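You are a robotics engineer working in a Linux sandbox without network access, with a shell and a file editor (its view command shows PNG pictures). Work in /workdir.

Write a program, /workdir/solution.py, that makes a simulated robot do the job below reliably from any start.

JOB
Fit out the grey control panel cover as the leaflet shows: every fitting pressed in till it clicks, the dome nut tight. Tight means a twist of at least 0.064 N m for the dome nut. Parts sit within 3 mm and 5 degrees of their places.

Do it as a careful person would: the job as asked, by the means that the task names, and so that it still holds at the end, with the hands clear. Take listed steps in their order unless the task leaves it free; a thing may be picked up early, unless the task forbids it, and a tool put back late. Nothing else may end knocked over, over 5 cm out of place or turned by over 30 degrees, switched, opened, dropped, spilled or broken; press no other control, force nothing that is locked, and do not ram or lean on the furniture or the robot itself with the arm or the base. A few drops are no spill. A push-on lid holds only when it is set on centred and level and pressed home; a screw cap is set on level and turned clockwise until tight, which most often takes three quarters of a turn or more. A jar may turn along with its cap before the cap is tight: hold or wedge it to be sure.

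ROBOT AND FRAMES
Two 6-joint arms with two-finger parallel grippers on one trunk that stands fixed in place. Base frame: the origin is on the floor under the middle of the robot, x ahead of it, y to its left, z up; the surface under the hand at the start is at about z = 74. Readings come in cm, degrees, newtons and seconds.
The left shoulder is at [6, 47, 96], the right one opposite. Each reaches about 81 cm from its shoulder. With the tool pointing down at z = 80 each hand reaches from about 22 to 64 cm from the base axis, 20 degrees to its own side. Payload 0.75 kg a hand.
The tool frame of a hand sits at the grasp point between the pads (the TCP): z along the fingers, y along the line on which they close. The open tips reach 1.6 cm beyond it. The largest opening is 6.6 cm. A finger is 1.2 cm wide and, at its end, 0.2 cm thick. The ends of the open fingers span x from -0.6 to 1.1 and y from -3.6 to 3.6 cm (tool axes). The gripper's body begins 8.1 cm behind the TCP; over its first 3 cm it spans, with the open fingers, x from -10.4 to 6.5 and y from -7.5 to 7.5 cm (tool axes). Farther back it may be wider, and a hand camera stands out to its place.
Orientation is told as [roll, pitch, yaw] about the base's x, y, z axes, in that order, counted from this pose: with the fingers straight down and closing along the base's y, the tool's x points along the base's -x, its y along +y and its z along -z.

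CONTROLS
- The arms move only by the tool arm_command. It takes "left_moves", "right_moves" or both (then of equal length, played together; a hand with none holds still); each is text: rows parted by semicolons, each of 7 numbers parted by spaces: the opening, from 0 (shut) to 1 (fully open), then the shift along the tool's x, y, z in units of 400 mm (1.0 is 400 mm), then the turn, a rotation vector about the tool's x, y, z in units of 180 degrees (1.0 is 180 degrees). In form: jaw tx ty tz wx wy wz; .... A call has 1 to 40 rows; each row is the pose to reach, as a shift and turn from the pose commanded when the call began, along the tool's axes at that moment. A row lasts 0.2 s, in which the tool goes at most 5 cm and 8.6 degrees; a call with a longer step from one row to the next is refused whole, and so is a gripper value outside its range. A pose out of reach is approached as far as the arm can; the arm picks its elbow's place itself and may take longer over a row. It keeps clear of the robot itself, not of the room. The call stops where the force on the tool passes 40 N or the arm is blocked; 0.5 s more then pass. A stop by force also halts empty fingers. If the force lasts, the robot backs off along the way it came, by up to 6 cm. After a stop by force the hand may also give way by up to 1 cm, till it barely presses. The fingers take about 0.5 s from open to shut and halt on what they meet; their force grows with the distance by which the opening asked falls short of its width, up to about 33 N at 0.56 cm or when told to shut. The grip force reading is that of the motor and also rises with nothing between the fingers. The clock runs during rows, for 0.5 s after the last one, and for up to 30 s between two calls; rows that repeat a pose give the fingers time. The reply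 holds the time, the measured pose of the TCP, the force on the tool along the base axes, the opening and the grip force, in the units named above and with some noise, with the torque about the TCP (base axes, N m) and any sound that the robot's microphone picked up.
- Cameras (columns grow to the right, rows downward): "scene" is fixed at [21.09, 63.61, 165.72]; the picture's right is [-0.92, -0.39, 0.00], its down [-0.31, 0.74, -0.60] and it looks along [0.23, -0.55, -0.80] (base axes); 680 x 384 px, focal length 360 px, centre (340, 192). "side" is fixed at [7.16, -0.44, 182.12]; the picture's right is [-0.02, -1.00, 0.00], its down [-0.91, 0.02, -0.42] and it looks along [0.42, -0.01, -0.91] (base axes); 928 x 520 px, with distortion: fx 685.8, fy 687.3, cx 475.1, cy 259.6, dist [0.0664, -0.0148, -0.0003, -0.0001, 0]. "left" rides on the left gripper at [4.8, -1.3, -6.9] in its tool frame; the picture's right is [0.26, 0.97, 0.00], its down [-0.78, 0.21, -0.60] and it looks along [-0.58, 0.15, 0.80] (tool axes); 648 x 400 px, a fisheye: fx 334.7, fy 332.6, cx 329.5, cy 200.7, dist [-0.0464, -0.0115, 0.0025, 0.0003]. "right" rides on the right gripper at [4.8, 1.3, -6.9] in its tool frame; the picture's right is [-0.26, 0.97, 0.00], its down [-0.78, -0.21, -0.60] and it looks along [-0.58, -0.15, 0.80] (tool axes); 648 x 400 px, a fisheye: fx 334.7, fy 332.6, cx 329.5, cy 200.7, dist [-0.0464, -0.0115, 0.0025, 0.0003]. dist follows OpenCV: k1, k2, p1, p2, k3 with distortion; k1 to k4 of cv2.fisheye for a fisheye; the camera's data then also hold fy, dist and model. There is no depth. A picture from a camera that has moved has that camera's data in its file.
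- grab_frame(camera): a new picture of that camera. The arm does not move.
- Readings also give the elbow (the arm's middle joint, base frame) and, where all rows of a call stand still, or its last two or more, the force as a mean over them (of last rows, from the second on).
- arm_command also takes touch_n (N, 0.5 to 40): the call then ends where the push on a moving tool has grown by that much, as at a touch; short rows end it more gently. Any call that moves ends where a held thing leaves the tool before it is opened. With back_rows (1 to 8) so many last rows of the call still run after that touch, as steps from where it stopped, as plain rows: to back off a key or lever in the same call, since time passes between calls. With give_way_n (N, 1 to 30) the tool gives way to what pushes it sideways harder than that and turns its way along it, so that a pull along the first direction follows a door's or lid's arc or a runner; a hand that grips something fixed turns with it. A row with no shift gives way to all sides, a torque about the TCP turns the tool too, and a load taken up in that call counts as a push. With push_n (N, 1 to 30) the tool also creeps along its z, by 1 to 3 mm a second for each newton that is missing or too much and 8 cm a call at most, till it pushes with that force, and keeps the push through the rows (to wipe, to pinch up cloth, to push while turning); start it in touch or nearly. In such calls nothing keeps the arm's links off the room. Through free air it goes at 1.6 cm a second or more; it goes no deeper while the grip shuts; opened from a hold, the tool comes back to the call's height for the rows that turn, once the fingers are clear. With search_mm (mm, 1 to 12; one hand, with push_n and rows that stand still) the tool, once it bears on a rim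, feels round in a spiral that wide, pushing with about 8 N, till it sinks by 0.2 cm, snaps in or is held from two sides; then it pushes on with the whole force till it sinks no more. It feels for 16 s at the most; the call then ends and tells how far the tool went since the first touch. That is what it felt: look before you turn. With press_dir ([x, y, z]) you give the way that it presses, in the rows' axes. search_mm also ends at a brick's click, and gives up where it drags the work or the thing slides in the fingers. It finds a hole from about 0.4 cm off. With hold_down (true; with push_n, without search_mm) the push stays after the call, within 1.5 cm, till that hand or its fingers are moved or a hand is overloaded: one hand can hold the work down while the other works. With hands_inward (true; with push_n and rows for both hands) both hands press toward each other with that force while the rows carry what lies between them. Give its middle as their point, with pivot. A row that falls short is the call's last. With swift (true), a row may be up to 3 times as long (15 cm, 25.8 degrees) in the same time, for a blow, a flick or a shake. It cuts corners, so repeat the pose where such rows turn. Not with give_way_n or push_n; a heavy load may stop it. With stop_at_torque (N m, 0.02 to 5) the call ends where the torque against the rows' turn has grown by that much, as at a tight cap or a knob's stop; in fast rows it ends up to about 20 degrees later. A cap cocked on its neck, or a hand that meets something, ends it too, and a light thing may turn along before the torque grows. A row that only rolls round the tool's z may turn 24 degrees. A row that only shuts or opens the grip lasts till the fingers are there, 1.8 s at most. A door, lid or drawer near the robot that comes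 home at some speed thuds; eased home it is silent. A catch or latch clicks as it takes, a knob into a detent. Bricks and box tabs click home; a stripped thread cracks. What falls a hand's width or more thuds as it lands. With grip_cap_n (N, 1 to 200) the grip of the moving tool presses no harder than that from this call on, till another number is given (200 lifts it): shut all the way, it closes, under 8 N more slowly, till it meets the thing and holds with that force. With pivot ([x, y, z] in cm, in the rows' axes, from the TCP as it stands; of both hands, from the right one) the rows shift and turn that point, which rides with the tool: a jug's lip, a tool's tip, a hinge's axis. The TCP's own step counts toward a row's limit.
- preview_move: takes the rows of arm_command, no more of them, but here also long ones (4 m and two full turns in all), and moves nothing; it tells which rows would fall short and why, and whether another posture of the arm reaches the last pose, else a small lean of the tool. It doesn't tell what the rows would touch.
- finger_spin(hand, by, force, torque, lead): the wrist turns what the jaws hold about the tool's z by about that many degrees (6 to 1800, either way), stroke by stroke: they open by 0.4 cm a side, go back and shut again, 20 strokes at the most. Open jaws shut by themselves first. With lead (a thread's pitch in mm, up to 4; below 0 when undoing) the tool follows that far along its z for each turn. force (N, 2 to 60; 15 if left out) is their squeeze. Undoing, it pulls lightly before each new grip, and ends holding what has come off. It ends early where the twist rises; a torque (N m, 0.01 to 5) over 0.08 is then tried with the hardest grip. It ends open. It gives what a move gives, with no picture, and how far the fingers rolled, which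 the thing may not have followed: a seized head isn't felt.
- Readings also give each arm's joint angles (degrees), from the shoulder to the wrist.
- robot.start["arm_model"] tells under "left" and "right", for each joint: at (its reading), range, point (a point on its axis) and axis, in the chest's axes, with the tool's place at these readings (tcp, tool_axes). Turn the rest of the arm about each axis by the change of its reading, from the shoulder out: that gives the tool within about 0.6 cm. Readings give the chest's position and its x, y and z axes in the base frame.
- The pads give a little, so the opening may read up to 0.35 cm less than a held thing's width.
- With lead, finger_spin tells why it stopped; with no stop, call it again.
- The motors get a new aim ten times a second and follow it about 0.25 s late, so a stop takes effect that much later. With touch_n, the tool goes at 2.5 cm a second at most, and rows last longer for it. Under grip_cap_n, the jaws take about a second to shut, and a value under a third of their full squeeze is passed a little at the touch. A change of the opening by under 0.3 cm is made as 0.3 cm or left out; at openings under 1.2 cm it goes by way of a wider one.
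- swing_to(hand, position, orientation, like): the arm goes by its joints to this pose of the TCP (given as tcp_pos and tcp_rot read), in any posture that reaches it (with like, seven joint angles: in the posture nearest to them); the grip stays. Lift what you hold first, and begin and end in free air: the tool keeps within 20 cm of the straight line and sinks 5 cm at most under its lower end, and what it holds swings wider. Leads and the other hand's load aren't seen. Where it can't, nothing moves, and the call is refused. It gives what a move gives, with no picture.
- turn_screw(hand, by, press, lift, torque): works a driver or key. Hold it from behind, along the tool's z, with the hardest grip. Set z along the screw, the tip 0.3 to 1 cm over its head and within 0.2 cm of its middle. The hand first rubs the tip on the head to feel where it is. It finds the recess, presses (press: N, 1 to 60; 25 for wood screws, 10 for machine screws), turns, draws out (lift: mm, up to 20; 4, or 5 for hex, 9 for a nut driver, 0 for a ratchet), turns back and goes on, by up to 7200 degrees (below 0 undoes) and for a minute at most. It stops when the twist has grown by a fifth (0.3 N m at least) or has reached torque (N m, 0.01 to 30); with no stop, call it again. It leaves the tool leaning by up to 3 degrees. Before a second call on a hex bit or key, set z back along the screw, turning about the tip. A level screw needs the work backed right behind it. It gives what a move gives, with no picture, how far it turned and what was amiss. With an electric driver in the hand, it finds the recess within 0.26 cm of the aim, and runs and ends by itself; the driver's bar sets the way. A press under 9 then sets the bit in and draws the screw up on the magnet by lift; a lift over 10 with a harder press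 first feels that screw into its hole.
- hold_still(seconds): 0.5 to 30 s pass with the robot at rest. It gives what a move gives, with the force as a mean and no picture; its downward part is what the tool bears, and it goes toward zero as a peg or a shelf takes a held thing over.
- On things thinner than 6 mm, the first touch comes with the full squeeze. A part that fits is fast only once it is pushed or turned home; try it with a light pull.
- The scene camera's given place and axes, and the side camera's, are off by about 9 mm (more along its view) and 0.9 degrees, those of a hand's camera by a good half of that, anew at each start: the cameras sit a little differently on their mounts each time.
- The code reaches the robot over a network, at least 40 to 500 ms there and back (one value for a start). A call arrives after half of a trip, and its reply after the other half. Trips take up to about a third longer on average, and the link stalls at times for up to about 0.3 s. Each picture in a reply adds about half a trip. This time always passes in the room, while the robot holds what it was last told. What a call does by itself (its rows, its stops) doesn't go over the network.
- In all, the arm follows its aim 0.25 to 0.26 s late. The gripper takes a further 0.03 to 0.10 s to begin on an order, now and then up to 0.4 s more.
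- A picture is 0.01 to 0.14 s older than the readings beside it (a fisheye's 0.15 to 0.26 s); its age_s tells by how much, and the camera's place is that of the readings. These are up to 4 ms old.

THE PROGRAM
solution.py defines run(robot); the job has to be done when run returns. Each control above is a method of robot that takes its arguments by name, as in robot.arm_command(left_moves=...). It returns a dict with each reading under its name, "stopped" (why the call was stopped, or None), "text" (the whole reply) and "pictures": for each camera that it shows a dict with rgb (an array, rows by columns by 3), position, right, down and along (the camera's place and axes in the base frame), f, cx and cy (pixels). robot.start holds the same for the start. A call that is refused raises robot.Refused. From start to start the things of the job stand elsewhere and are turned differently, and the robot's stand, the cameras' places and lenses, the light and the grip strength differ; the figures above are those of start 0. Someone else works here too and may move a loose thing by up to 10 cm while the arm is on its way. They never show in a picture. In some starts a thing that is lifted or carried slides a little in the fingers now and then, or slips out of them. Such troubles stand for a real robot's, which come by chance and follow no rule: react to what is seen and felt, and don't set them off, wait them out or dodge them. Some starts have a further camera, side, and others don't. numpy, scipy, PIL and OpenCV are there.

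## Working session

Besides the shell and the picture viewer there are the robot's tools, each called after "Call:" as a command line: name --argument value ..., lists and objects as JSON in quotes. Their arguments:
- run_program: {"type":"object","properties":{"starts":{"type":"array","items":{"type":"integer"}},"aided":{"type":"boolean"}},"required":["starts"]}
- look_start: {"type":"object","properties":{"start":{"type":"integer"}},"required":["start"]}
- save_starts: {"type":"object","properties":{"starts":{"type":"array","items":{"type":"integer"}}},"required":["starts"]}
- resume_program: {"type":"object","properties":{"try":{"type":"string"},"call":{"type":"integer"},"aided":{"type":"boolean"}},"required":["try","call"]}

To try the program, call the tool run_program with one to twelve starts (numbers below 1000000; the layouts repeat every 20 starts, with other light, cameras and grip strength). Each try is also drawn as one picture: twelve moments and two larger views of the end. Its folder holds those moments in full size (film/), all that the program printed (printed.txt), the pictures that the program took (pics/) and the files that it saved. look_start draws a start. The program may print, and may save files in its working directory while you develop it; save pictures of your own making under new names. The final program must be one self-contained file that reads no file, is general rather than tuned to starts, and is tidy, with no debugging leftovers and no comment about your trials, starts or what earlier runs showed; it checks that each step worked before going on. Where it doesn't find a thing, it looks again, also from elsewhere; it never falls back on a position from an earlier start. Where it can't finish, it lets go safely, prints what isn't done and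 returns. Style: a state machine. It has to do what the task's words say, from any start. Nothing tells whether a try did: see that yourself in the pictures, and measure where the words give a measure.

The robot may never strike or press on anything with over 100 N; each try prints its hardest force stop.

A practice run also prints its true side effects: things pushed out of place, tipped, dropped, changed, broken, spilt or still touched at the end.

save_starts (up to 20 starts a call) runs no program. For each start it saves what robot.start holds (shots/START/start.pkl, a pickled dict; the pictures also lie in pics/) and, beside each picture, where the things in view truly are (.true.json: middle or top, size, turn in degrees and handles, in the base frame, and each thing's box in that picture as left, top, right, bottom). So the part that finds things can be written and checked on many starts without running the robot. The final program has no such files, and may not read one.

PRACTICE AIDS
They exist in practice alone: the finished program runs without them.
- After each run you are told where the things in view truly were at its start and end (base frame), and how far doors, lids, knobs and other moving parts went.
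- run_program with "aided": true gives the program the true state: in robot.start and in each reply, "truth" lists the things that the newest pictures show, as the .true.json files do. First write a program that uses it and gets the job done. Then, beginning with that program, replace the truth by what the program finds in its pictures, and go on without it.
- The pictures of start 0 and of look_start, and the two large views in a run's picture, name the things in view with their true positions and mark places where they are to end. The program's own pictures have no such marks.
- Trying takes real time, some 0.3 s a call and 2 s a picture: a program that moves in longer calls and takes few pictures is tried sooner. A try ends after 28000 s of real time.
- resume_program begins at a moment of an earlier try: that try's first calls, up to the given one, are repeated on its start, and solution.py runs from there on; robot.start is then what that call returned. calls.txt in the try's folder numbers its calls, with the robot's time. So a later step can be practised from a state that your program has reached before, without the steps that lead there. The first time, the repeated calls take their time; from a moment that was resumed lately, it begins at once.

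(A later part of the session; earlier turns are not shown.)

```bash
cd /workdir && cat src/a_geom.py src/b_model.py src/c_vision.py
```

```text
# ---------------------------------------------------------------- geometry
# Poses are 4 x 4 matrices; lengths are in cm and angles in degrees.

DOWN = np.diag([-1.0, 1.0, -1.0])           # tool axes at roll = pitch = yaw = 0


def turn(axis, angle):
    """Rotation matrix about the x (0), y (1) or z (2) axis."""
    c, s = math.cos(math.radians(angle)), math.sin(math.radians(angle))
    i, j = (axis + 1) % 3, (axis + 2) % 3
    m = np.eye(3)
    m[i, i], m[i, j], m[j, i], m[j, j] = c, -s, s, c
    return m


def frame(rotation=None, origin=(0.0, 0.0, 0.0)):
    m = np.eye(4)
    if rotation is not None:
        m[:3, :3] = rotation
    m[:3, 3] = origin
    return m


def shift(x=0.0, y=0.0, z=0.0):
    return frame(None, (x, y, z))


def level(x, y, z, yaw=0.0):
    return frame(turn(2, yaw), (x, y, z))


def inverse(m):
    return frame(m[:3, :3].T, -m[:3, :3].T @ m[:3, 3])


def apply(m, points):
    return np.asarray(points, float) @ m[:3, :3].T + m[:3, 3]


def to_twist(m):
    """Shift and rotation vector of a pose, as six numbers."""
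    return np.r_[m[:3, 3], Rotation.from_matrix(m[:3, :3]).as_rotvec(degrees=True)]


def from_twist(twist):
    return frame(Rotation.from_rotvec(twist[3:], degrees=True).as_matrix(), twist[:3])


def yaw_of(m):
    return math.degrees(math.atan2(m[1, 0] - m[0, 1], m[0, 0] + m[1, 1]))


def tilt_of(m):
    return math.degrees(math.acos(min(1.0, max(-1.0, m[2, 2]))))


def wrap(angle, period=360.0):
    return (angle + period / 2) % period - period / 2


def leaning(heading, lean, tip):
    """Tool pose with the fingers' ends at `tip`. The camera's side of the hand
    faces `heading`, and the fingers slant that way by `lean`."""
    axes = turn(2, heading) @ turn(1, -lean) @ DOWN @ turn(2, 180)
    return frame(axes, np.asarray(tip, float) - axes @ FINGERTIP)


def between(a, b, fraction):
    """The pose that lies part of the way from a to b."""
    axes = a[:3, :3] @ from_twist(to_twist(inverse(a) @ b) * fraction)[:3, :3]
    return frame(axes, a[:3, 3] + (b[:3, 3] - a[:3, 3]) * fraction)


def crossing(lines):
    """The point nearest to lines that are each given by two points."""
    across = [np.eye(3) - np.outer(b - a, b - a) / ((b - a) @ (b - a)) for a, b in lines]
    return np.linalg.solve(sum(across), sum(m @ a for m, (a, _) in zip(across, lines)))


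# The joints, from the shoulder out: waist, upper arm, elbow, forearm roll, wrist pitch, wrist roll.
UPPER_ARM, FOREARM, HAND = 30.594, 30.0, 19.974
SHOULDER = {"left": np.array([6.0, 47.0, 96.0]), "right": np.array([6.0, -47.0, 96.0])}
WRIST_TO_TOOL = np.array([[0.0, 0, 1], [0, 1, 0], [-1, 0, 0]])


def forward(side, q):
    upper = turn(2, q[0]) @ turn(1, q[1])
    fore = upper @ turn(1, q[2])
    hand = fore @ turn(0, q[3]) @ turn(1, q[4]) @ turn(0, q[5])
    return frame(hand @ WRIST_TO_TOOL,
                 SHOULDER[side] + UPPER_ARM * upper[:, 0] + FOREARM * fore[:, 0] + HAND * hand[:, 0])


def stretch(side, pose):
    """Distance from the shoulder to the wrist."""
    return np.linalg.norm(pose[:3, 3] - HAND * pose[:3, 2] - SHOULDER[side])


def backward(side, pose):
    """Joint angles for a tool pose, with the elbow up and the wrist bent down."""
    wrist = pose[:3, 3] - HAND * pose[:3, 2] - SHOULDER[side]
    distance = np.linalg.norm(wrist)
    bend = math.acos(np.clip((distance ** 2 - UPPER_ARM ** 2 - FOREARM ** 2) / (2 * UPPER_ARM * FOREARM), -1, 0.995))
    rise = math.asin(wrist[2] / distance) + math.atan2(FOREARM * math.sin(bend), UPPER_ARM + FOREARM * math.cos(bend))
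    arm = np.degrees([math.atan2(wrist[1], wrist[0]), -rise, bend])
    m = (turn(2, arm[0]) @ turn(1, arm[1] + arm[2])).T @ pose[:3, :3] @ WRIST_TO_TOOL.T
    return np.r_[arm, np.degrees([math.atan2(m[1, 0], -m[2, 0]), math.acos(np.clip(m[0, 0], -1, 1)),
                                  math.atan2(m[0, 1], m[0, 2])])]


def tip_jacobian(side, q):
    """Shift of the fingers' ends for a degree of each joint (3 x 6)."""
    tips = [apply(forward(side, q + step), FINGERTIP) for step in np.vstack([np.zeros(6), 0.01 * np.eye(6)])]
    return (np.array(tips[1:]) - tips[0]).T / 0.01
# ------------------------------------------------------------------ shapes
# A fitting's frame lies in the middle of the face that it rests on, with z up
# and x as on its board. Boards and cover have theirs on their top face.

COLOURS = {
    "table": (124, 143, 116), "finger": (42, 38, 34), "cover": (215, 195, 175), "dark": (35, 22, 12),
    "board": (196, 150, 105), "board side": (99, 77, 56), "glass": (53, 71, 64), "green": (70, 143, 63),
    "black": (70, 61, 57), "black side": (38, 29, 23), "white": (283, 278, 264), "white side": (181, 154, 129),
    "steel": (185, 167, 147), "steel side": (142, 121, 100), "grey": (119, 112, 108), "grey side": (64, 56, 51),
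    "orange": (265, 156, 67), "orange side": (137, 61, 11), "blue": (93, 124, 190), "blue side": (39, 43, 60),
    "teal": (69, 166, 159), "teal side": (48, 89, 78), "yellow": (269, 211, 43), "yellow side": (170, 120, 9),
    "red": (202, 53, 41), "amber": (195, 146, 34), "chrome side": (190, 165, 140), "cover side": (128, 116, 104),
    "slot": (35, 22, 12),
}

Patch = namedtuple("Patch", "shapes colour trust", defaults=(1.0,))


def disc(z, radius, corners=28):
    angles = np.linspace(0, 2 * np.pi, corners, endpoint=False)
    radius *= 1.004 if corners > 8 else 1.0
    return np.column_stack([radius * np.cos(angles), radius * np.sin(angles), np.full(corners, float(z))])


def oblong(z, half_x, half_y, corner=0.0):
    points = []
    for quarter, (sx, sy) in enumerate(((1, 1), (-1, 1), (-1, -1), (1, -1))):
        for a in np.linspace(0, np.pi / 2, 1 if corner == 0 else 3 if corner < 0.5 else 5) + quarter * np.pi / 2:
            points.append((sx * (half_x - corner) + corner * np.cos(a), sy * (half_y - corner) + corner * np.sin(a), z))
    return np.array(points, float)


def at_height(points, z):
    return points * (1, 1, 0) + (0, 0, z)


def block(top, base, colour, trust=1.0):
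    return [Patch([np.vstack([top, at_height(top, base)])], colour + " side", 0.7 * trust), Patch([top], colour, trust)]


def pillow(half, base, top, bevel, colour):
    """A box (two half sizes) or a cylinder (one) with rounded edges."""
    rings = []
    for angle in np.radians([0, 45, 90]):
        inset, rise = bevel * (1 - math.cos(angle)), bevel * (1 - math.sin(angle))
        sizes = [size - inset for size in half]
        rings += [disc(z, *sizes) if len(half) == 1 else oblong(z, *sizes, bevel - inset + 1e-3)
                  for z in (top - rise, base + rise)]
    return [Patch([np.vstack(rings)], colour + " side"), Patch([rings[2]], colour, 0.4)]


def dome(radius, base, shoulder, top, colour):
    rings = [disc(shoulder + (top - shoulder) * math.sin(a), radius * math.cos(a)) for a in np.radians([0, 20, 40, 60, 78])]
    return [Patch([np.vstack([disc(base, radius)] + rings)], colour)]


def bore(top, base, colour="dark"):
    return [Patch([top, at_height(top, base)], colour)]


def facets(points, eye):
    """The corners and the normal of each facet of a convex solid, or of a level face, that is turned toward the eye."""
    if np.ptp(points[:, 2]) == 0:
        normal = np.array([0, 0, np.sign(points[0, 2])])
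        return [(points, normal)] if normal @ (eye - points[0]) > 0 else []
    hull = ConvexHull(points)
    toward = hull.equations @ np.r_[eye, 1] > 0
    return list(zip(points[hull.simplices[toward]], hull.equations[toward, :3]))


def placed(patches, pose):
    return [p._replace(shapes=[apply(pose, s) for s in p.shapes]) for p in patches]


def lamp(colour):
    return block(disc(0.25, 1.05), 0, "chrome", 0.0)[:1] + dome(0.935, 0.26, 0.965, 1.645, colour)


LOOKS = {
    "rivet": pillow((0.8,), 0, 1.0, 0.11, "blue"),
    "grille": pillow((2.03, 2.835), 0, 1.0, 0.23, "white")
    + [Patch([oblong(1.03, 0.15, 2.19) + (0.597 * k, 0, 0)], "slot", 0.5) for k in range(-2, 3)],
    "grommet": block(disc(1.0, 1.35), 0, "black") + [Patch([disc(z, 0.595)], "dark", 0.5) for z in (1.0, -0.9)],
    "red lamp": lamp("red"), "yellow lamp": lamp("amber"), "green lamp": lamp("green"),
    "key": pillow((1.21, 1.61), 0, 0.99, 0.19, "black") + pillow((0.77, 1.165), 0.88, 1.37, 0.19, "orange"),
    "gland": pillow((1.31, 1.31), 0, 1.0, 0.2, "grey") + block(disc(1.84, 0.8), 1.0, "grey", 0.5)
    + [Patch([disc(1.84, 0.365)], "dark", 0.5)],
    "collar": block(disc(0.9, 2.19), 0, "yellow") + [Patch([disc(0.9, 0.935)], "yellow side")]
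    + bore(disc(0.9, 0.935), -0.8),
    "bezel": block(oblong(0.98, 2.785, 4.485), 0, "black") + bore(oblong(0.98, 1.625, 3.335), -1.05, "board side"),
    "nut": [Patch([np.vstack([disc(0, 1.365, 6), disc(1.23, 1.365, 6)])], "steel side", 0.7)]
    + block(disc(1.81, 1.155), 1.23, "steel") + [Patch([disc(1.81, 0.39)], "board side")],
    "stop button": dome(1.575, 0.44, 1.5, 1.85, "red"),
    "window": pillow((2.135, 3.805), 0, 0.975, 0.22, "teal") + [Patch([oblong(1.0, 1.505, 3.21)], "glass")],
}

BOARDS = {side: placed(block(oblong(0, 12.18, 10.48, 0.8), -2, "board", 0.5), shift(-7.51, y))
          for side, y in (("left", 6.0), ("right", -6.0))}
COVER = oblong(0, 10.27, 17.3, 1.7)

# The fittings in the leaflet's order: step, kind, board, place on it, place in the cover.
KIT = (
    (2, "rivet", "left", (-17.3, -1.0), (7.8, 14.8)), (2, "rivet", "left", (-17.5, 4.0), (-7.8, 14.8)),
    (2, "rivet", "right", (-17.3, 1.0), (7.8, -14.8)), (2, "rivet", "right", (-17.3, -4.0), (-7.8, -14.8)),
    (3, "grille", "left", (0.0, 0.0), (5.3, 9.5)), (3, "grommet", "left", (-7.0, 11.0), (0.0, 13.5)),
    (3, "grille", "right", (0.0, 0.0), (5.3, -9.5)), (3, "grommet", "right", (-7.0, -4.5), (0.0, -13.5)),
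    (4, "red lamp", "right", (-7.0, 1.5), (-0.6, 4.5)), (4, "green lamp", "left", (-7.0, 4.0), (-0.6, -4.5)),
    (4, "yellow lamp", "left", (-7.0, -1.5), (-0.6, 0.0)),
    (5, "key", "left", (-12.3, -0.5), (-6.2, 2.6)), (5, "key", "right", (-12.3, 0.5), (-6.2, -2.6)),
    (6, "gland", "left", (-12.7, 6.0), (-5.2, 9.0)), (6, "bezel", "left", (0.0, 10.5), (5.3, 0.0)),
    (6, "collar", "right", (-8.0, -12.2), (-5.2, -9.0)),
    (7, "nut", "left", (-15.0, 12.2), (-5.2, 9.0)), (7, "stop button", "right", (-15.5, -11.5), (-5.2, -9.0)),
    (7, "window", "right", (0.0, -11.0), (5.3, 0.0)),
)
HOLES = {
    "rivet": disc(0, 0.405), "grille": oblong(0, 1.58, 2.43), "grommet": disc(0, 0.98), "red lamp": disc(0, 0.79),
    "yellow lamp": disc(0, 0.79), "green lamp": disc(0, 0.79), "key": oblong(0, 0.88, 1.28),
    "gland": oblong(0, 0.925, 0.925), "bezel": oblong(0, 2.19, 3.92), "collar": disc(0, 1.38),
    "stop button": disc(0, 0.935), "window": oblong(0, 1.625, 3.2),
}


def hole(kind):
    return [Patch([HOLES[kind]], "cover side", 0.8)] + bore(HOLES[kind], -0.39)


def peg(kind, length):
    """The part of a fitting that goes into its hole."""
    rim = HOLES[kind]
    inward = np.sign(rim) if len(rim) == 4 else rim / np.linalg.norm(rim[0])
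    colour = "black side" if "lamp" in kind or kind == "stop button" else LOOKS[kind][0].colour
    return [Patch([np.vstack([at_height(rim - inset * inward, z) for inset, z in (
        (0.055, 0.3), (0.055, 0.12 - length), (0.17, -length))])], colour)]


FINGERTIP = np.array([0.28, 0.0, 1.62])      # middle of the fingers' ends, in the tool's frame


def fingers(opening):
    """Both fingers in the tool's frame: a wedge, its round knuckle and its root."""
    wedge = [(x, y, 1.62) for x in (0.78, -0.22) for y in (0.0, 0.17)]
    wedge += [(1.93, 0.62, -4.09), (1.82, 2.47, -3.65), (-3.31, 0.85, -6.93), (-3.31, 2.8, -6.93),
              (1.24, 0.8, -6.13), (1.24, 2.8, -6.13)]
    knuckle = [(1.62 + 1.08 * math.cos(a), y, -5.02 + 1.08 * math.sin(a))
               for a in np.radians([-60, -30, 0, 20, 40, 60, 80, 180]) for y in (0.75, 2.53)]
    root = [(x, y, z) for x, z in ((1.85, -6.1), (-2.1, -5.9), (-2.3, -9.0), (1.85, -8.0)) for y in (0.9, 3.5)]
    return [Patch([(np.array(points) + (0, opening / 2, 0)) * (1, side, 1)], "finger", trust)
            for side in (1, -1) for points, trust in ((wedge, 1.0), (knuckle, 0.3), (root, 0.0))]


def hand_points(opening):
    """Points on the fingers, the camera and the gripper's body that must not run into anything."""
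    wedge = np.linspace([(0.78, 0.17, 1.62), (-0.22, 0.17, 1.62)], [(2.7, 2.5, -4.5), (-2.5, 2.5, -4.5)], 7)
    wedge = wedge.reshape(-1, 3) + (0, opening / 2, 0)
    body = list(itertools.product((-10.6, -5, 0, 6.7), (-7.5, -4, 0, 4, 7.5), (-7.6, -12.6)))
    return np.vstack([wedge, wedge * (1, -1, 1), body, [(6.3, y, -5.9) for y in (-3, 0, 3)]])
# ------------------------------------------------------------------ vision
# A body is a list of convex patches with a pose in the camera's frame. Its
# outlines are drawn, the matching colour steps are sought across them in the
# picture, and the pose is bent until both agree.

HIDDEN = -1                                  # label of pixels that tell nothing


class Picture:
    def __init__(self, data):
        self.data = data
        self.rgb = data["rgb"].astype(np.float32)
        self.height, self.width = self.rgb.shape[:2]
        axes = np.column_stack([data["right"], data["down"], data["along"]])
        self.pose = frame(Rotation.from_matrix(axes).as_matrix(), data["position"])
        self.fisheye = data.get("model") == "fisheye"
        self.focal = np.array([data["f"], data.get("fy", data["f"])])
        self.centre = np.array([data["cx"], data["cy"]]) - 0.5
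        self.gain = np.ones(3)               # colour cast and exposure
        self._blurred = {}

    def blurred(self, sigma):
        if sigma not in self._blurred:
            self._blurred[sigma] = cv2.GaussianBlur(self.rgb, (0, 0), sigma)
        return self._blurred[sigma]

    def project(self, points):
        """Pixels of points given in the camera's frame."""
        xy, z = points[..., :2], points[..., 2]
        k = self.data.get("dist")
        if self.fisheye:
            r = np.maximum(np.hypot(xy[..., 0], xy[..., 1]), 1e-9)
            a = np.minimum(np.arctan2(r, z), 1.9)
            a2 = a * a
            xy = xy * (a * (1 + a2 * (k[0] + a2 * (k[1] + a2 * (k[2] + a2 * k[3])))) / r)[..., None]
        else:
            xy = xy / np.maximum(z, 1.0)[..., None]
            if k is not None:
                r2 = np.minimum((xy * xy).sum(-1), 1.5)
                xy = xy * (1 + r2 * (k[0] + r2 * (k[1] + r2 * k[4])))[..., None]
        return self.centre + self.focal * xy

    def hidden(self, masks):
        """The pixels under the masks: polygons, each with a margin (px)."""
        covered = np.zeros((self.height, self.width), np.uint8)
        for polygon, margin in masks:
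            polygon = np.round(polygon * 8).astype(np.int32)
            cv2.fillPoly(covered, [polygon], 1, shift=3)
            cv2.polylines(covered, [polygon], True, 1, 2 * margin + 1, shift=3)
        return covered > 0

    def inside(self, pixels, margin=3):
        ok = ((pixels >= margin) & (pixels <= (self.width - 1 - margin, self.height - 1 - margin))).all(-1)
< truncated lines 324-410 >
        else:
            visible = (inner == label) & (np.linalg.norm(step, axis=1) > 28)
        keep = (visible & (outer < label) & (outer != HIDDEN) & (self.label_at(pixels + 4 * normal) != HIDDEN)
                & (trust > 0) & self.picture.inside(pixels))
        self.opening = np.isin(hues[label], ("dark", "board", "glass"))[keep]        # these may show anything
        self.own = np.where(self.opening, outer[keep], inner[keep])
        self.points, self.pixels, self.normal = middle[keep], pixels[keep], normal[keep]
        self.label, self.step, self.trust = label[keep], step[keep], trust[keep]
        self.owner = np.array(self.owners)[self.label]
        self.source, self.outer = source[keep], outer[keep]  # dev

    def learn_colours(self):
        """Takes each patch's colour from the picture, shade included. Slots stay
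        dark, or the bars between them would pass for them."""
        for label in np.unique(self.own):
            seen = self.picture.rgb[self.labels == label]
            if len(seen) > 30 and self.patches[label].colour != "slot":
                self.colours[label] = np.median(seen, axis=0) / self.picture.gain

    def hue_match(self):
        """How well the picture has the hues of the patches, lit or shaded (up to 1)."""
        total = weight = 0.0
        for label, patch in enumerate(self.patches[1:], 1):
            seen = tint(self.picture.rgb[self.labels == label] / self.picture.gain)[:, None, :3]
            names = [name for name in COLOURS if name.split()[0] == patch.colour.split()[0]]
            apart = ((seen - tint(np.array([COLOURS[name] for name in names]))[:, :3]) ** 2).sum(2).min(1)
            total += np.exp(-apart / 3.0).sum() / math.sqrt(len(seen) + 10)
            weight += len(seen) / math.sqrt(len(seen) + 10)
        return total / max(weight, 1.0)

    def contrast(self, inner, outer, index):
        """How much the colours met just inside and outside of edge points look like those edges."""
        if self.alone:
            own = self.colours[self.own[index]][:, None]
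            apart = np.linalg.norm(np.array([inner, outer]) - own, axis=3)
            near, far = np.where(self.opening[index, None], apart[::-1], apart)
            scale = 0.5 * np.linalg.norm(own, axis=2) + 25
            return np.linalg.norm(inner - outer, axis=2) / scale / (1 + (near / (0.7 * far + 0.3 * scale)) ** 4)
        size = np.linalg.norm(self.step[index], axis=1)[:, None]
        slope = np.einsum("nkc,nc->nk", inner - outer, self.step[index] / size)
        agree = slope / (np.linalg.norm(inner - outer, axis=2) + 3.0)
        return np.clip(slope / size, 0, None) * np.clip(agree, 0, 1) ** 2

    def seek(self, reach):
        """How far outward of each edge point the picture shows the expected
        colour step (px), and how clearly (0 to 1)."""
        offsets = np.arange(-reach - 2, reach + 2.01, 0.5)
        if not len(self.pixels):
            return np.zeros(0), np.zeros(0)
        line = self.pixels[:, None] + offsets[None, :, None] * self.normal[:, None]
        values = sample(self.picture.blurred(0.6), line) / self.picture.gain
        score = self.contrast(values[:, :-4], values[:, 4:], slice(None))
        offsets = offsets[2:-2]
        peak = (score[:, 1:-1] >= score[:, :-2]) & (score[:, 1:-1] > score[:, 2:])
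        merit = np.minimum(score[:, 1:-1], 0.5) * peak * (1 - 0.5 * (offsets[1:-1] / (reach + 1)) ** 2)
        best = merit.argmax(1) + 1
        rows = np.arange(len(best))
        a, b, c = score[rows, best - 1], score[rows, best], score[rows, best + 1]
        found = offsets[best] + 0.25 * np.clip((a - c) / np.minimum(a - 2 * b + c, -1e-6), -1, 1)
        inner, outer = values[rows, best].sum(1), values[rows, best + 4].sum(1)
        found -= 0.5 * (inner - outer) / (inner + outer + 20)        # blur makes bright faces look larger
        clarity = np.clip((b - 0.06) / 0.2, 0, 1) * (merit[rows, best - 1] > 0)
        return found, clarity

    def search(self, pivot, spread):
        """The twist about the pivot that lays the chosen edges best on the
        picture. Each small group of edge points scores every shift nearby;
        twists drawn at random, ever nearer the best, collect those scores."""
        index = np.flatnonzero(self.chosen)
        index = index[::1 + len(index) // 450]
        cell = np.floor(self.pixels[index] / 70).astype(int) @ (1, 100)
        _, group = np.unique(cell, return_inverse=True)
        member = (group == np.arange(group.max() + 1)[:, None]).astype(np.float32)
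        middles = member @ self.seen[index] / member.sum(1)[:, None]
        across = [pixel_jacobian(self.picture, middles, np.array(d, float), pivot) for d in ((1, 0), (0, 1))]
        size_px = np.median(np.linalg.norm(np.hstack(across) * np.tile(spread, 2), axis=1))
        pitch = 2 if size_px < 12 else 3 if size_px < 30 else 4
        half = int(np.clip(2.2 * size_px / pitch, 5, 22))
        image = self.picture.blurred(0.5 * pitch) / self.picture.gain.astype(np.float32)
        grid = np.arange(-half, half + 1) * pitch
        at = self.pixels[index, None] + np.stack(np.meshgrid(grid, grid), -1).reshape(-1, 2)
        span = 0.8 * pitch * self.normal[index, None]
        score = self.contrast(sample(image, at - span), sample(image, at + span), index)
        score = np.minimum(score / 0.42, 1) * self.picture.inside(at, 0)
        maps = ((member * self.trust[index]) @ score).reshape(-1, len(grid), len(grid)).astype(np.float32)
        rng = np.random.default_rng(0)
        best, rows = np.zeros((1, 6)), np.arange(len(maps))
        for blur, scatter, count in ((1.6, 1.0, 30000), (1.0, 0.35, 15000), (0.6, 0.15, 6000), (0.3, 0.06, 3000)):
            soft = np.pad([cv2.GaussianBlur(m, (0, 0), blur) for m in maps], ((0, 0), (1, 1), (1, 1)))
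            twists = np.vstack([best, best[rng.integers(len(best), size=count)]
                                + rng.normal(size=(count, 6)) * scatter * np.asarray(spread)])
            u, v = ((twists @ j.T / pitch + half + 1.5).astype(int).clip(0, 2 * half + 2) for j in across)
            total = soft[rows, v, u].sum(1) * (1 - 0.008 * ((twists / spread) ** 2).sum(1))
            best = twists[np.argsort(-total)[:40]]
        return best[0]

    def measure_gain(self):
        """Sets the picture's colour gain from its large, plain faces."""
        labels = self.labels[::6, ::6]
        plain = np.array([p.colour in ("cover", "board") for p in self.patches] + [False])[labels]
        if plain.sum() > 40:
            ratio = self.picture.rgb[::6, ::6][plain] / self.colours[labels[plain]]
            self.picture.gain = np.clip(np.median(ratio, axis=0), 0.4, 1.6)


def pixel_jacobian(picture, points, normal, pivot):
    """How far each point moves along its normal (px) for a small twist about
    the pivot frame; the points and the pivot are in the camera's frame."""
    base = picture.project(points)
    slope = np.stack([((picture.project(points + 1e-3 * axis) - base) * normal).sum(1) * 1e3
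                      for axis in pivot[:3, :3].T], 1)
    local = apply(inverse(pivot), points)
    return np.hstack([slope, np.cross(local, slope) * math.pi / 180])


def fit(picture, bodies, moving, pivot, spread, masks=(), reaches=(10, 5, 3, 2), coarse=False, alone=False, focus=None):
    """Moves the bodies numbered in `moving` as one until they match the picture.

    `spread` is how far they are thought to be off, as a twist about `pivot`; edges near
    the point `focus` count most. Returns the motion (camera frame), the covariance of that
    twist and the final drawing, whose `score` is the share of their edges that was confirmed.
    """
    motion, weight = np.eye(4), np.diag(1 / np.asarray(spread, float) ** 2)
    information = weight

    def draw():
        moved = [(p, motion @ pose if i in moving else pose) for i, (p, pose) in enumerate(bodies)]
        result = Drawing(picture, moved, masks, alone)
        if alone:
            result.learn_colours()
        result.chosen = np.isin(result.owner, moving)
        poses = np.array([pose for _, pose in moved])[result.owner]
        result.seen = np.einsum("nij,nj->ni", poses[:, :3, :3], result.points) + poses[:, :3, 3]
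        return result

    def solve(jacobian, offset, trust, scale):
        prior = to_twist(inverse(pivot) @ motion @ pivot)
        twist = np.zeros(6)
        for soften in (4.0, 2.0, 1.0, 1.0):
            w = trust / (1 + ((offset - jacobian @ twist) / (scale * soften)) ** 2) ** 2
            normal_matrix = (jacobian.T * w) @ jacobian / 4.0 + weight
            twist = np.linalg.solve(normal_matrix, (jacobian.T * w) @ offset / 4.0 - weight @ prior)
        return pivot @ from_twist(prior + twist) @ inverse(pivot), normal_matrix

    drawing = draw()
    drawing.measure_gain()
    if coarse and drawing.chosen.sum() > 8:
        motion = pivot @ from_twist(drawing.search(pivot, spread)) @ inverse(pivot)
        drawing = draw()
        drawing.measure_gain()
    for reach in reaches:
        use = drawing.chosen
        if use.sum() > 5:
            offset, clarity = drawing.seek(reach)
            if focus is not None:
                clarity *= 0.25 + 3.0 / (1 + (np.linalg.norm(drawing.seen - focus, axis=1) / 3.0) ** 3)
            jacobian = pixel_jacobian(picture, drawing.seen[use], drawing.normal[use], pivot)
            motion, information = solve(jacobian, offset[use], (drawing.trust * clarity)[use], 0.7 + 0.25 * reach)
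            drawing = draw()
    drawing.offset, drawing.clarity = drawing.seek(3)
    drawing.matched = (np.abs(drawing.offset) < 1.6) & (drawing.clarity > 0.3)
    trust = drawing.trust * drawing.chosen
    drawing.score = (trust * drawing.matched).sum() / (trust.sum() + 1.0)
    return motion, np.linalg.inv(information), drawing


def silhouettes(picture, patches, pose, margin):
    """Masks that hide a body, given in the camera's frame, from a fit."""
    masks = []
    for patch in patches:
        points = apply(pose, patch.shapes[0])
        i, j, f = outline(points, np.zeros(3), 0.03)
        masks.append((picture.project(points[i] + (points[j] - points[i]) * f[:, None]), margin))
    return masks


def shade_match(picture, patches, pose, upward, masks):
    """How well the light and shade within a body's outline go with its pose, if it is lit from above (up to 1)."""
    drawn, eye = np.zeros((picture.height, picture.width), np.float32), inverse(pose)[:3, 3]
    for patch in patches:
        lit = math.log(sum(COLOURS[patch.colour])) + 0.6 * ("side" in patch.colour)
        for corners, normal in (facet for points in patch.shapes for facet in facets(points, eye)):
            pixels = np.round(picture.project(apply(pose, corners)) * 8).astype(np.int32)
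            cv2.fillPoly(drawn, [pixels], (lit + 0.6 * normal @ upward) * (len(patch.shapes) == 1), shift=3)
    within = (cv2.erode(drawn, np.ones((5, 5))) > 0) & ~picture.hidden(masks)
    if within.sum() < 20:
        return 0.0
    pair = np.array([drawn[within], np.log(picture.rgb[within].sum(1) + 15)])
    spread = np.cov(np.clip(pair - np.median(pair, axis=1)[:, None], -0.6, 0.6)) + 0.01
    return 2 * spread[0, 1] / spread.trace()


def tint(rgb):
    """Hue and brightness, scaled so that a step of 1 is a clear difference."""
    rgb = np.maximum(rgb, 0) + 6.0
    total = rgb.sum(-1, keepdims=True)
    return np.concatenate([rgb / total / 0.05, np.log(total) / 0.45], -1).astype(np.float32)


def slants(image, faint):
    """The direction of the edges in an image, as cosine and sine of twice their angle; zero where it is plain."""
    down, across = np.gradient(image, axis=(0, 1))
    strength = (down ** 2 + across ** 2).sum(-1) + 3 * faint ** 2
    return [(down ** 2 - across ** 2).sum(-1) / strength, (2 * down * across).sum(-1) / strength]


class TopView:
    """A picture laid on a level plane: rows run along x and columns along y."""

    def __init__(self, picture, camera, height, masks, pitch, x, y):
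        self.corner, self.pitch = np.array([x[0], y[0]], float), pitch
        xs, ys = np.meshgrid(np.arange(*x, pitch), np.arange(*y, pitch), indexing="ij")
        points = apply(inverse(camera), np.stack([xs, ys, np.full_like(xs, height)], -1))
        pixels = picture.project(points)
        hidden = picture.hidden(masks).astype(np.float32)
        self.valid = picture.inside(pixels) & (points[..., 2] > 1) & (sample(hidden, pixels) == 0)
        self.rgb = sample(picture.blurred(1.0), pixels) / picture.gain
        green = self.valid & (self.rgb[..., 1] > 1.04 * self.rgb[..., [0, 2]].max(-1))
        if green.sum() > 50 and (picture.gain == 1).all():       # the table stands in for a known colour
            self.rgb /= np.median(self.rgb[green], axis=0) / COLOURS["table"]

    def find(self, patches, yaws, radius=26.0, edges=0.0):
        """Yields the places (x, y, yaw) where a body matches, the best first, and how well (up to 1).
        Its `edges` count for the given share, its colours for the rest."""
        half = int(radius / self.pitch)
        names = sorted({p.colour for p in patches if "side" not in p.colour})
        seen = tint(self.rgb)
        evidence = [np.exp(-0.5 * ((seen - tint(np.array(COLOURS[n]))) ** 2).sum(-1) / 1.7) - 0.3 for n in names]
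        size = [cv2.getOptimalDFTSize(n + 2 * half) for n in self.valid.shape]
        spectra = [np.fft.rfft2(e * self.valid, size) for e in evidence + slants(np.log(self.rgb + 15), 0.04)]
        scores = []
        for yaw in yaws:
            labels = np.full((2 * half + 1,) * 2, -1, np.int16)
            for patch in patches:
                flat = half - apply(level(0, 0, 0, yaw), patch.shapes[0])[:, 1::-1] / self.pitch
                hull = cv2.convexHull(np.round(flat * 8).astype(np.int32))
                cv2.fillPoly(labels, [hull], names.index(patch.colour) if patch.colour in names else -1, shift=3)
            areas = [labels == i for i in range(len(names))]
            weights = np.array([1 / math.sqrt(a.sum() + 20) for a in areas])
            weights *= (1 - edges) / (0.7 * weights @ np.sum(areas, (1, 2)))
            rims = slants(cv2.GaussianBlur(np.float32(np.dstack(areas + areas)), (0, 0), 0.7), 0.2)
            kernels = [a * w for a, w in zip(areas, weights)] + [r * edges / np.hypot(*rims).sum() for r in rims]
            total = sum(s * np.fft.rfft2(k, size) for s, k in zip(spectra, kernels))
            scores.append(np.fft.irfft2(total, size)[half:half + self.valid.shape[0], half:half + self.valid.shape[1]])
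        best = np.max(scores, axis=0)
        while best.max() > 0.001:
            row, column = np.unravel_index(best.argmax(), best.shape)
            yaw = yaws[np.argmax([s[row, column] for s in scores])]
            yield (*(self.corner + self.pitch * np.array([row, column])), yaw, best[row, column])
            cv2.circle(best, (int(column), int(row)), half // 2, 0.0, -1)
```

```bash
cd /workdir && cat src/d_arms.py src/e_kit.py
```

```text
# -------------------------------------------------------------------- arms

FULL_OPENING = 6.59
NEAR_OVERLOAD = 37.0                         # N
CRUISE = 85.5                                # height of the fingertips on their way
SAG = np.array([0.0, -0.35, -0.15, 0.0, 0.0, 0.0])       # how far a motor's aim leads its joint at rest
PLAY = np.array([0.1, 0.85, 0.5, 0.15, 0.25, 0.15])      # and by how much more while it moves
STIFFNESS = np.array([43.0, 265.0, 227.0, 10.4, 37.0, 10.4])     # of the joints, N m per radian


class Survey:
    """A Kalman filter over the zero errors of the joints and over the places
    (x, y, z, yaw) of the two boards and the cover."""

    ZEROS = {"left": slice(0, 6), "right": slice(6, 12)}
    PLACES = {"left": slice(12, 16), "right": slice(16, 20), "cover": slice(20, 24)}
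    NOISE = np.array([0.1, 0.1, 0.1, 0.3, 0.3, 0.3])

    def __init__(self):
        self.state = np.zeros(24)
        self.covariance = np.diag(np.r_[np.tile([1.5, 1.2, 1.5, 3.0, 3.0, 2.0], 2), np.ones(12)] ** 2)

    def zero(self, side):
        return self.state[self.ZEROS[side]]

    def place(self, name):
        return level(*self.state[self.PLACES[name]])

    def locate(self, name, place, spread):
        """Forgets where a thing was and starts again from a rough place."""
        slot = self.PLACES[name]
        self.state[slot] = place
        self.covariance[slot, :] = self.covariance[:, slot] = 0.0
        self.covariance[slot, slot] = np.diag(np.square(spread))

    def _mismatch(self, state, arm, name, seen):
        """The twist about the fingertips from where a thing should be to where it was seen."""
        hand = forward(arm.side, arm.joints + state[self.ZEROS[arm.side]])
        pivot = shift(*apply(hand, FINGERTIP))
        return to_twist(inverse(pivot) @ hand @ seen @ inverse(level(*state[self.PLACES[name]])) @ pivot)

    def _slope(self, state, arm, name, seen):
        base, slope = self._mismatch(state, arm, name, seen), np.zeros((6, 24))
        for i in np.r_[self.ZEROS[arm.side], self.PLACES[name]]:
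            slope[:, i] = (self._mismatch(state + 1e-4 * np.eye(24)[i], arm, name, seen) - base) / 1e-4
        return base, slope

    def spread(self, arm, name):
        """How far a thing may be seen off its place, as a twist about the fingertips."""
        _, slope = self._slope(self.state, arm, name, inverse(arm.pose) @ self.place(name))
        return np.sqrt(np.diag(slope @ self.covariance @ slope.T) + self.NOISE ** 2)

    def loosen(self, name, distance):
        """Allows for a thing having been nudged."""
        slot = self.PLACES[name]
        self.covariance[slot, slot] += np.diag(np.square([distance, distance, 0.0, 3 * distance]))

    def surprise(self, arm, name, seen, covariance):
        """How many standard deviations lie between a sighting and what was expected."""
        mismatch, slope = self._slope(self.state, arm, name, seen)
        total = slope @ self.covariance @ slope.T + covariance + np.diag(self.NOISE ** 2)
        return math.sqrt(mismatch @ np.linalg.solve(total, mismatch))

    def update(self, arm, name, seen, covariance):
        state = self.state
        for _ in range(3):
            mismatch, slope = self._slope(state, arm, name, seen)
            total = slope @ self.covariance @ slope.T + covariance + np.diag(self.NOISE ** 2)
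            gain = self.covariance @ slope.T @ np.linalg.inv(total)
            state = self.state - gain @ (mismatch + slope @ (self.state - state))
        self.state, self.covariance = state, self.covariance - gain @ total @ gain.T


class Arm:
    """One arm. Goals are true poses: the joints' zero errors and their
    friction are allowed for on the way to the motors."""

    def __init__(self, robot, side, survey):
        self.robot, self.side, self.survey = robot, side, survey
        self.read(robot.start)
        self.aim, self.slack = self.joints + SAG, np.zeros(6)
        self.jaw = min(self.opening, FULL_OPENING)
        self.mount = None                    # the tool's pose in its camera's frame
        self.sounds = []                     # fittings snapping in and popping out
        self.short = False                   # whether its last move was out of reach

    def read(self, reply):
        axes = Rotation.from_euler("xyz", reply[self.side + "_tcp_rot"], degrees=True).as_matrix() @ DOWN
        self.reading = frame(axes, reply[self.side + "_tcp_pos"])
        self.joints = backward(self.side, self.reading)
        self.opening = reply[self.side + "_gripper_width"]
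        self.force = np.array(reply.get(self.side + "_mean force", reply[self.side + "_ft_force"]))
        self.twist = reply[self.side + "_wrist_torque"][2]

    @property
    def pose(self):
        return forward(self.side, self.joints + self.survey.zero(self.side))

    @property
    def tip(self):
        return apply(self.pose, FINGERTIP)

    def joints_for(self, pose):
        return backward(self.side, pose) - self.survey.zero(self.side)

    def send(self, aims, **options):
        """Plays the motors' aims as rows, with more rows where a step is too long."""
        path = [(self.aim, forward(self.side, self.aim))]
        for aim in aims:
            start = path[-1][0]
            step = to_twist(inverse(path[-1][1]) @ forward(self.side, aim))
            most = 22.0 if np.array_equal(aim[:5], start[:5]) else 7.8
            angle = max(np.linalg.norm(step[3:]), np.abs(aim - start).max())
            count = 1 + int(max(np.linalg.norm(step[:3]) / 4.5, angle / most))
            path += [(q, forward(self.side, q)) for q in np.linspace(start, aim, count + 1)[1:]]
        for first in range(0, len(path) - 1, 40):
            base, rows = inverse(path[first][1]), []
            for self.aim, pose in path[first + 1:first + 41]:
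                twist = to_twist(base @ pose) / (40, 40, 40, 180, 180, 180)
                rows.append(" ".join(f"{value:.6f}" for value in (self.jaw / FULL_OPENING, *twist)))
            reply = self.robot.arm_command(**{self.side + "_moves": ";".join(rows)}, **options)
            self.read(reply)
            self.sounds += [sound for sound in ("snap", "pop") if sound in reply["text"].partition("heard")[2]]
            self.short = "out of reach" in reply["text"]
            if reply["stopped"] or self.short:                   # the rest of the rows did not run
                self.aim = self.joints + SAG + PLAY * self.slack
                break
        if np.linalg.norm(self.force) > NEAR_OVERLOAD:
            self.ease()
        return reply

    def ease(self):
        """A call that begins at the force limit silently counts its rows from where the arm stands.
        So the arm takes one small step back, and tells by the force whether that has happened."""
        standing, before = self.joints + SAG, self.force
        step = 0.15 * (standing - self.aim)
        self.send([self.aim + step] * 2)
        note("RESULT ease", self.force)  # dev
        if self.force @ before < 0.3 * before @ before:
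            self.aim = standing + step

    def follow(self, path, push=0.0):
        """Moves through a list of joint readings, leading each joint by its friction,
        and then pushes straight down with a force (N)."""
        previous, aims = self.joints, []
        for q in path:
            self.slack = np.clip(self.slack + (q - previous) / (0.03 + 0.1 * PLAY), -1, 1)
            aims.append(q + SAG + PLAY * self.slack)
            previous = q
        if push:
            aims += [aims[-1] + self.yielding((0, 0, -force)) for force in np.linspace(0, push, 4)[1:]]
        return self.send(aims + aims[-1:])

    def glide(self, path):
        """Follows a path that ends in free air, and learns from where the joints come to rest."""
        before = self.joints
        reply = self.follow(path)
        lead = self.aim - self.joints - SAG
        stuck = np.abs(self.joints - before) < 0.1
        self.slack = np.where(stuck, np.clip(lead / PLAY, -1, 1), self.slack)
        far = np.abs(self.joints - before).max() > 8
        self.aim = self.aim - (0.8 if far else 0.4) * (lead - PLAY * self.slack)
        return reply

    def line(self, start, goal, step):
        distance = np.linalg.norm(to_twist(inverse(start) @ goal) * (1, 1, 1, 0.4, 0.4, 0.4))
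        distance = max(distance, 0.35 * np.abs(backward(self.side, goal) - backward(self.side, start))[:3].max())
        return [self.joints_for(between(start, goal, f)) for f in np.linspace(0, 1, 2 + int(distance / step))[1:]]

    def move(self, goal, step=1.0):
        """Goes straight to a pose in free air."""
        return self.glide(self.line(self.pose, goal, step))

    def reach(self, goal, step=0.2):
        """Goes straight and slowly to a pose, expecting to touch something."""
        return self.follow(self.line(self.pose, goal, step))

    def lean(self, force):
        """Bears straight down with a force (N) on what the hand touches, and pushes no other way."""
        self.slack = np.zeros(6)
        return self.send([self.joints + SAG + self.yielding((0, 0, -force))] * 2)

    def trim(self, point):
        """Lets the arm rest and brings the TCP right over a point with the wrist, which has little friction."""
        self.lean(0.0)
        for _ in range(4):
            miss = (point - self.pose[:3, 3])[:2]
            if np.hypot(*miss) < 0.05:
                break
            bend = np.linalg.solve(tip_jacobian(self.side, self.joints)[:2, 3:5], miss)
            self.send([self.aim + np.r_[0, 0, 0, np.clip(bend, -1.5, 1.5), 0]] * 2)

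    def settle(self, goal, sideways, upward, tries=4):
        """Goes straight to a pose, and again until the fingertips are that near it."""
        for _ in range(tries):
            self.move(goal)
            miss = self.tip - apply(goal, FINGERTIP)
            if np.hypot(*miss[:2]) < sideways and abs(miss[2]) < upward:
                return True
        return False

    def travel(self, goal, height=CRUISE, path=()):
        """Rises, swings over by the joints and comes down on the goal from above."""
        start = forward(self.side, path[-1] + self.survey.zero(self.side)) if len(path) else self.pose
        low, high = (apply(p, FINGERTIP)[2] for p in (start, goal))
        up, over = shift(z=max(height - low, 0.0)) @ start, shift(z=max(height - high, 1.0)) @ goal
        a, b = backward(self.side, up), backward(self.side, over)
        count = 3 + int(max(np.linalg.norm(up[:3, 3] - over[:3, 3]) / 3.2, np.abs(b - a).max() / 6.0))
        swing = [forward(self.side, a + (b - a) * (f - 0.1 * math.sin(2 * math.pi * f)))
                 for f in np.linspace(0, 1, count + 1)[1:]]
        swing = [self.joints_for(shift(z=max(height - apply(p, FINGERTIP)[2], 0.0)) @ p) for p in swing]
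        down = self.line(over, goal, 1.5)
        return self.glide(list(path) + self.line(start, up, 2.0) + swing + down + down[-1:])

    def grip(self, opening, rows=2, **options):
        self.jaw = min(opening, FULL_OPENING)
        return self.send([self.aim] * rows, **options)

    def yielding(self, force):
        """How far the joints give, in degrees, when the fingertips push with a force (N)."""
        lever = tip_jacobian(self.side, self.joints) * 0.573
        return np.degrees(lever.T @ force / STIFFNESS)
# ---------------------------------------------------------------- fittings

# Half sizes where the fingers take a fitting (one for a round one), its height, the length of its peg,
# and how far from its middle two fingertips can press on it.
Size = namedtuple("Size", "half height peg rim")
SIZES = {
    "rivet": Size((0.8,), 1.0, 1.3, 0.1), "grommet": Size((1.35,), 1.0, 0.9, 0.95),
    "collar": Size((2.2,), 0.9, 0.8, 1.55), "red lamp": Size((0.95,), 1.6, 1.2, 0.35),
    "yellow lamp": Size((0.95,), 1.6, 1.2, 0.35), "green lamp": Size((0.95,), 1.6, 1.2, 0.35),
    "stop button": Size((1.6,), 1.8, 1.3, 0.5), "key": Size((1.2, 1.6), 1.3, 1.35, 0.3),
    "gland": Size((1.3, 1.3), 1.9, 1.2, 0.55), "grille": Size((2.0, 2.8), 1.0, 1.0, 0.9),
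    "bezel": Size((2.8, 4.5), 1.0, 1.0, 2.2), "window": Size((2.1, 3.75), 0.7, 1.35, 0.9),
    "nut": Size((1.25, 1.25), 1.8, 0.0, 0.0),
}
STANDS_ON = {"nut": "gland", "stop button": "collar", "window": "bezel"}
SEAT_HEIGHT = {"nut": 1.45, "stop button": 0.9, "window": 1.0}       # the nut's is at the start of its thread
TABLE, BOARD_TOP, COVER_TOP = 74.0, 76.2, 79.25
TRUNK_EDGE = (18.0, 81.0)                    # x and z of the upper edge of the robot's front
OPEN_HAND = hand_points(5.6)
RELAY = (34.5, 2.0)                          # a free spot on the table that both hands reach
RIGHTING = (31.0, 3.0)                       # one where a hand can also lean far over
NUT_PERIOD = 45                              # the fingers sit square on the nut every so many degrees


class Fitting:
    def __init__(self, step, kind, board, pocket, hole):
        self.step, self.kind, self.size, self.looks = step, kind, SIZES[kind], LOOKS[kind]
        self.home = board, shift(*pocket)
        self.carrier, self.pose = self.home                  # what it is on, and where on that
        self.seat = shift(*hole, SEAT_HEIGHT.get(kind, 0.0))
        self.whole = (peg(kind, self.size.peg) if self.size.peg else []) + self.looks
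        self.corners = np.vstack([patch.shapes[0] for patch in self.whole])
        self.core = np.array([0, 0, 0.5 if kind == "gland" else 0.6 * self.size.height])     # the middle of its head
        self.entry = self.size.peg or 0.4                    # how far above its seat it meets its counterpart
        self.round, self.small = len(self.size.half) == 1, max(self.size.half) < 2
        self.play = 0.01 if self.round else 4.0              # doubt about its turn when it is loose
        self.done = self.strayed = False
        self.setbacks = self.pushes = 0
        self.sightings = []                                  # where it was taken to be each time it had strayed
        self.barred = []                                     # arm, heading and lean of grasps that were out of reach

    def seen_from(self, eye):
        """Its patches in the order in which they cover each other, less the faces that look away from the eye."""
        shown = [p for p in self.whole if len(p.shapes) > 1 or facets(p.shapes[0], eye)]
        return sorted(shown, key=lambda p: (len(p.shapes), -abs(p.shapes[0][:, 2].mean() - eye[2])))

    def resting(self, rotation):
        """Its pose on a floor at height zero when it is turned so."""
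        return frame(rotation, (0, 0, -(self.corners @ rotation[2]).min()))

    def rests(self, slope=38):
        """The ways in which it comes to rest: upright, on its side (a large one at a slope), and on its head."""
        if self.small:
            sides = [turn(1, 74), turn(1, 70) @ turn(2, 90)] if self.kind == "key" else [turn(1, 92)]
        else:
            sides = [turn(1, slope) @ turn(2, spin) for spin in ([0] if self.round else [0, 90])]
        return [self.resting(rotation) for rotation in (np.eye(3), *sides, turn(1, 180))]

    def attitudes(self, yaw):
        """Rotations that cover the ways in which it may have landed. A large one lies along or across a yaw."""
        spins = {"key": range(0, 180, 30), "gland": range(0, 90, 30)}.get(
            self.kind, [yaw] if self.small or self.round else [yaw, yaw + 90])
        for tilt in range(0, 181, 30) if self.small else (0, 15, 30, 48, 70, 90, 120, 145, 163, 180):
            count = max(6, round(12 * math.sin(math.radians(tilt)))) if tilt % 180 else 1
            for way, spin in itertools.product(np.arange(count) * 360 / count, spins):
                yield turn(2, way) @ turn(1, tilt) @ turn(2, spin - way)


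def upright(pose):
    return tilt_of(pose) < 50


def lying(pose):
    return 50 <= tilt_of(pose) < 130


# The hand's heading and lean in the fitting's frame, where its tips are, how wide the thing is there, a cost.
Grasp = namedtuple("Grasp", "heading lean tip width cost")
SQUARE = ((0, 1), (90, 0), (180, 1), (270, 0))           # headings square to a fitting, and the axis that they span


def grasps(part):
    """The ways to take an upright fitting. A round one may be turned at will."""
    half = part.size.half
    for lean in range(-35, 41, 5):
        height = 0.2 + 0.5 * abs(math.sin(math.radians(lean))) + (0.35 if part.kind == "stop button" else 0.0)
        if part.kind == "collar":
            for heading in range(0, 360, 10):
                yield Grasp(heading, lean, (0, 0, height), 2 * half[0], 0.0)
        elif part.round:
            yield Grasp(0, lean, (0, 0, height), 2 * half[0], 0.0)
        elif part.kind == "nut":
            for heading in np.arange(NUT_PERIOD / 2, 360, NUT_PERIOD) if lean == 0 else ():
                yield Grasp(heading, 0, turn(2, heading) @ (FINGERTIP[0], 0, 0.3), 2 * half[1], 0.0)
        elif part.kind == "bezel":
            for heading in (90, 270) if part.strayed else ():
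                yield Grasp(heading, lean, (0, 0, height), 2 * half[0], 4.0)
            for (heading, ahead), end in itertools.product(((0, 1), (180, -1)), (1, -1)):
                yield Grasp(heading, lean, (ahead * lean / 75, end * 3.835, height), 1.29, 0.0)
        elif part.kind == "window":
            for heading, along in itertools.product((90, 270), (0, 1.3, -1.3, 2.4, -2.4)):
                yield Grasp(heading, lean, (0, along, height), 2 * half[0], along ** 2 / 3)
        else:
            for heading, across in SQUARE:
                yield Grasp(heading, lean, (0, 0, height), 2 * half[across], 0.3 * half[across])


def side_grasps(part):
    """The ways to take a fitting that has fallen over."""
    half, middle = (part.size.half * 2)[:2], np.array([0, 0, 1.0 if part.kind in ("nut", "stop button") else 0.55])
    for (heading, across), lean in itertools.product(SQUARE, range(48, 313, 4)):
        for depth, cost in ((0.25, 0.0), (0.0, 4.0)) if half[across] < 3 else ():
            tip = middle - depth * (turn(2, heading) @ turn(1, -lean))[:, 2]
            yield Grasp(heading, lean, tip, 2 * half[across], cost)


def hand_on(pose, grasp):
    return pose @ leaning(grasp.heading, grasp.lean, grasp.tip)


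def strain(side, pose):
    """How awkward a tool pose is for an arm; infinite beyond its reach."""
    q, reach = backward(side, pose), stretch(side, pose)
    from_trunk = (apply(pose, OPEN_HAND)[:, ::2] - TRUNK_EDGE).max(1).min()
    if reach > 59.6 or from_trunk < 0.4 or q[4] < 12 or abs(q[5]) > 163 or abs(q[3]) > 110:
        return math.inf
    outward, lever, _ = turn(2, -q[0]) @ pose[:3, 2] * HAND
    lean = math.degrees(math.acos(-pose[2, 2]))
    return ((max(reach - 55, 0) / 2) ** 2 + (max(25 - q[4], 0) / 8) ** 2 + (lever / 5) ** 2 + (lean / 20) ** 2
            + (min(outward, 0) / 3) ** 2 + max(4 - from_trunk, 0) ** 2)


def turns(part, pose):
    """The turns about its own axis with which a fitting may be given a pose."""
    if lying(pose):
        period = {"gland": 90, "nut": 360}.get(part.kind, 360 if part.round else 180)
    else:
        periods = {"gland": 90 if part.strayed else 360, "nut": 10, "collar": 360 if upright(pose) else 10}
        period = periods.get(part.kind, 10 if part.round else 360)
    return [level(0, 0, 0, yaw) for yaw in range(0, 360, period)]


Plan = namedtuple("Plan", "cost side grasp source target")


def plan_move(part, sides, source, target, free):
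    """The easiest arm and grasp to take a fitting from one pose to another. `free` tells whether
    the hand has room. `source` and `target` of the plan are the turns to give those poses."""
    def holds(side, grasp, pose, choices):
        hands = [hand_on(pose @ choice, grasp) for choice in choices]
        return [(cost + (10 * hand[2, 1]) ** 2 / 3, backward(side, hand)[5], choice)
                for hand, choice in zip(hands, choices)
                if hand[2, 2] < -0.5 and (cost := strain(side, hand)) < 30 and free(pose, hand, grasp.width)]

    best = Plan(math.inf, None, None, None, None)
    for side, grasp in itertools.product(sides, grasps(part) if upright(source) else side_grasps(part)):
        if (side, grasp.heading, grasp.lean) in part.barred:
            continue
        starts = holds(side, grasp, source, turns(part, source) if part.round else [np.eye(4)])
        ends = holds(side, grasp, target, turns(part, target)) if starts else []
        squint = (min(grasp.lean + 15, 0) / 7) ** 2          # the camera looks on too flatly
        for first, second in itertools.product(starts, ends):
            cost = grasp.cost + squint + first[0] + second[0] + (abs(first[1] - second[1]) + abs(first[1])) / 200
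            if cost < best.cost:
                best = Plan(cost, side, grasp, first[2], second[2])
    return best


def plan_route(part, sides, source, seat, free):
    """The first move on a fitting's easiest way to its seat, and where on the table that move
    ends (None: at the seat). It stops there to change hands, or to be stood up step by step."""
    plan, relay = Plan(math.inf, None, None, None, None), None
    standing, *fallen = (shift(z=TABLE) @ rest for rest in part.rests(78))      # a large one topples from there
    if upright(source):
        plan = plan_move(part, sides, source, seat, free)
        near = plan.cost <= 9 or plan.side is not None and math.dist(source[:2, 3], RELAY) <= 3
        places = [] if near else [(*RELAY, 0, yaw) for yaw in range(-60, 61, 15)]
    else:
        places = [(RIGHTING[0], RIGHTING[1] + aside, 0, yaw) for aside in (0, -8, 8) for yaw in (0, 90, -90, 180)]
    for stop in (level(*place) @ standing for place in places if place[3] == 0 or not part.round):
        first = plan_move(part, sides, source, stop, free)
        if first.side is not None:
            total = 4 + 0.4 * first.cost + plan_move(part, sides, stop, seat, free).cost
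            total += max(abs(yaw_of(stop)) - 30, 0) / 5 * upright(source)
            if total < plan.cost:
                plan, relay = first._replace(cost=total), stop
    if plan.side is None and not upright(source):
        stops = [level(*RIGHTING, 0, yaw) @ rest for rest in fallen[:-1] for yaw in (90, -90)]
        plan, relay = min(((plan_move(part, sides, source, stop, free), stop) for stop in stops),
                          key=lambda route: route[0].cost)
    return plan, relay


def plan_push(part, sides, seat):
    """The easiest arm and grasp to press on a fitting with both fingertips."""
    best = Plan(math.inf, None, None, np.eye(4), np.eye(4))
    for side, heading, lean in itertools.product(sides, range(0, 360, 10), range(-35, 36, 5)):
        width = 2 * part.size.rim / (max(abs(math.sin(math.radians(heading))), 0.1) if part.kind == "bezel" else 1)
        low_corner = turn(2, heading)[:, 0] * 0.5 * math.copysign(min(abs(lean) / 10, 1), lean)
        grasp = Grasp(heading, lean, low_corner + (0, 0, part.size.height + 0.5 * abs(math.sin(math.radians(lean)))),
                      max(width - 0.2, 0.0), 0.0)
        hand = hand_on(seat, grasp)
        cost = strain(side, hand) + (max(stretch(side, hand) - 53, 0) / 2) ** 2 + abs(backward(side, hand)[5]) / 60
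        if width < 6.0 and cost < best.cost:
            best = best._replace(cost=cost, side=side, grasp=grasp)
    return best
```

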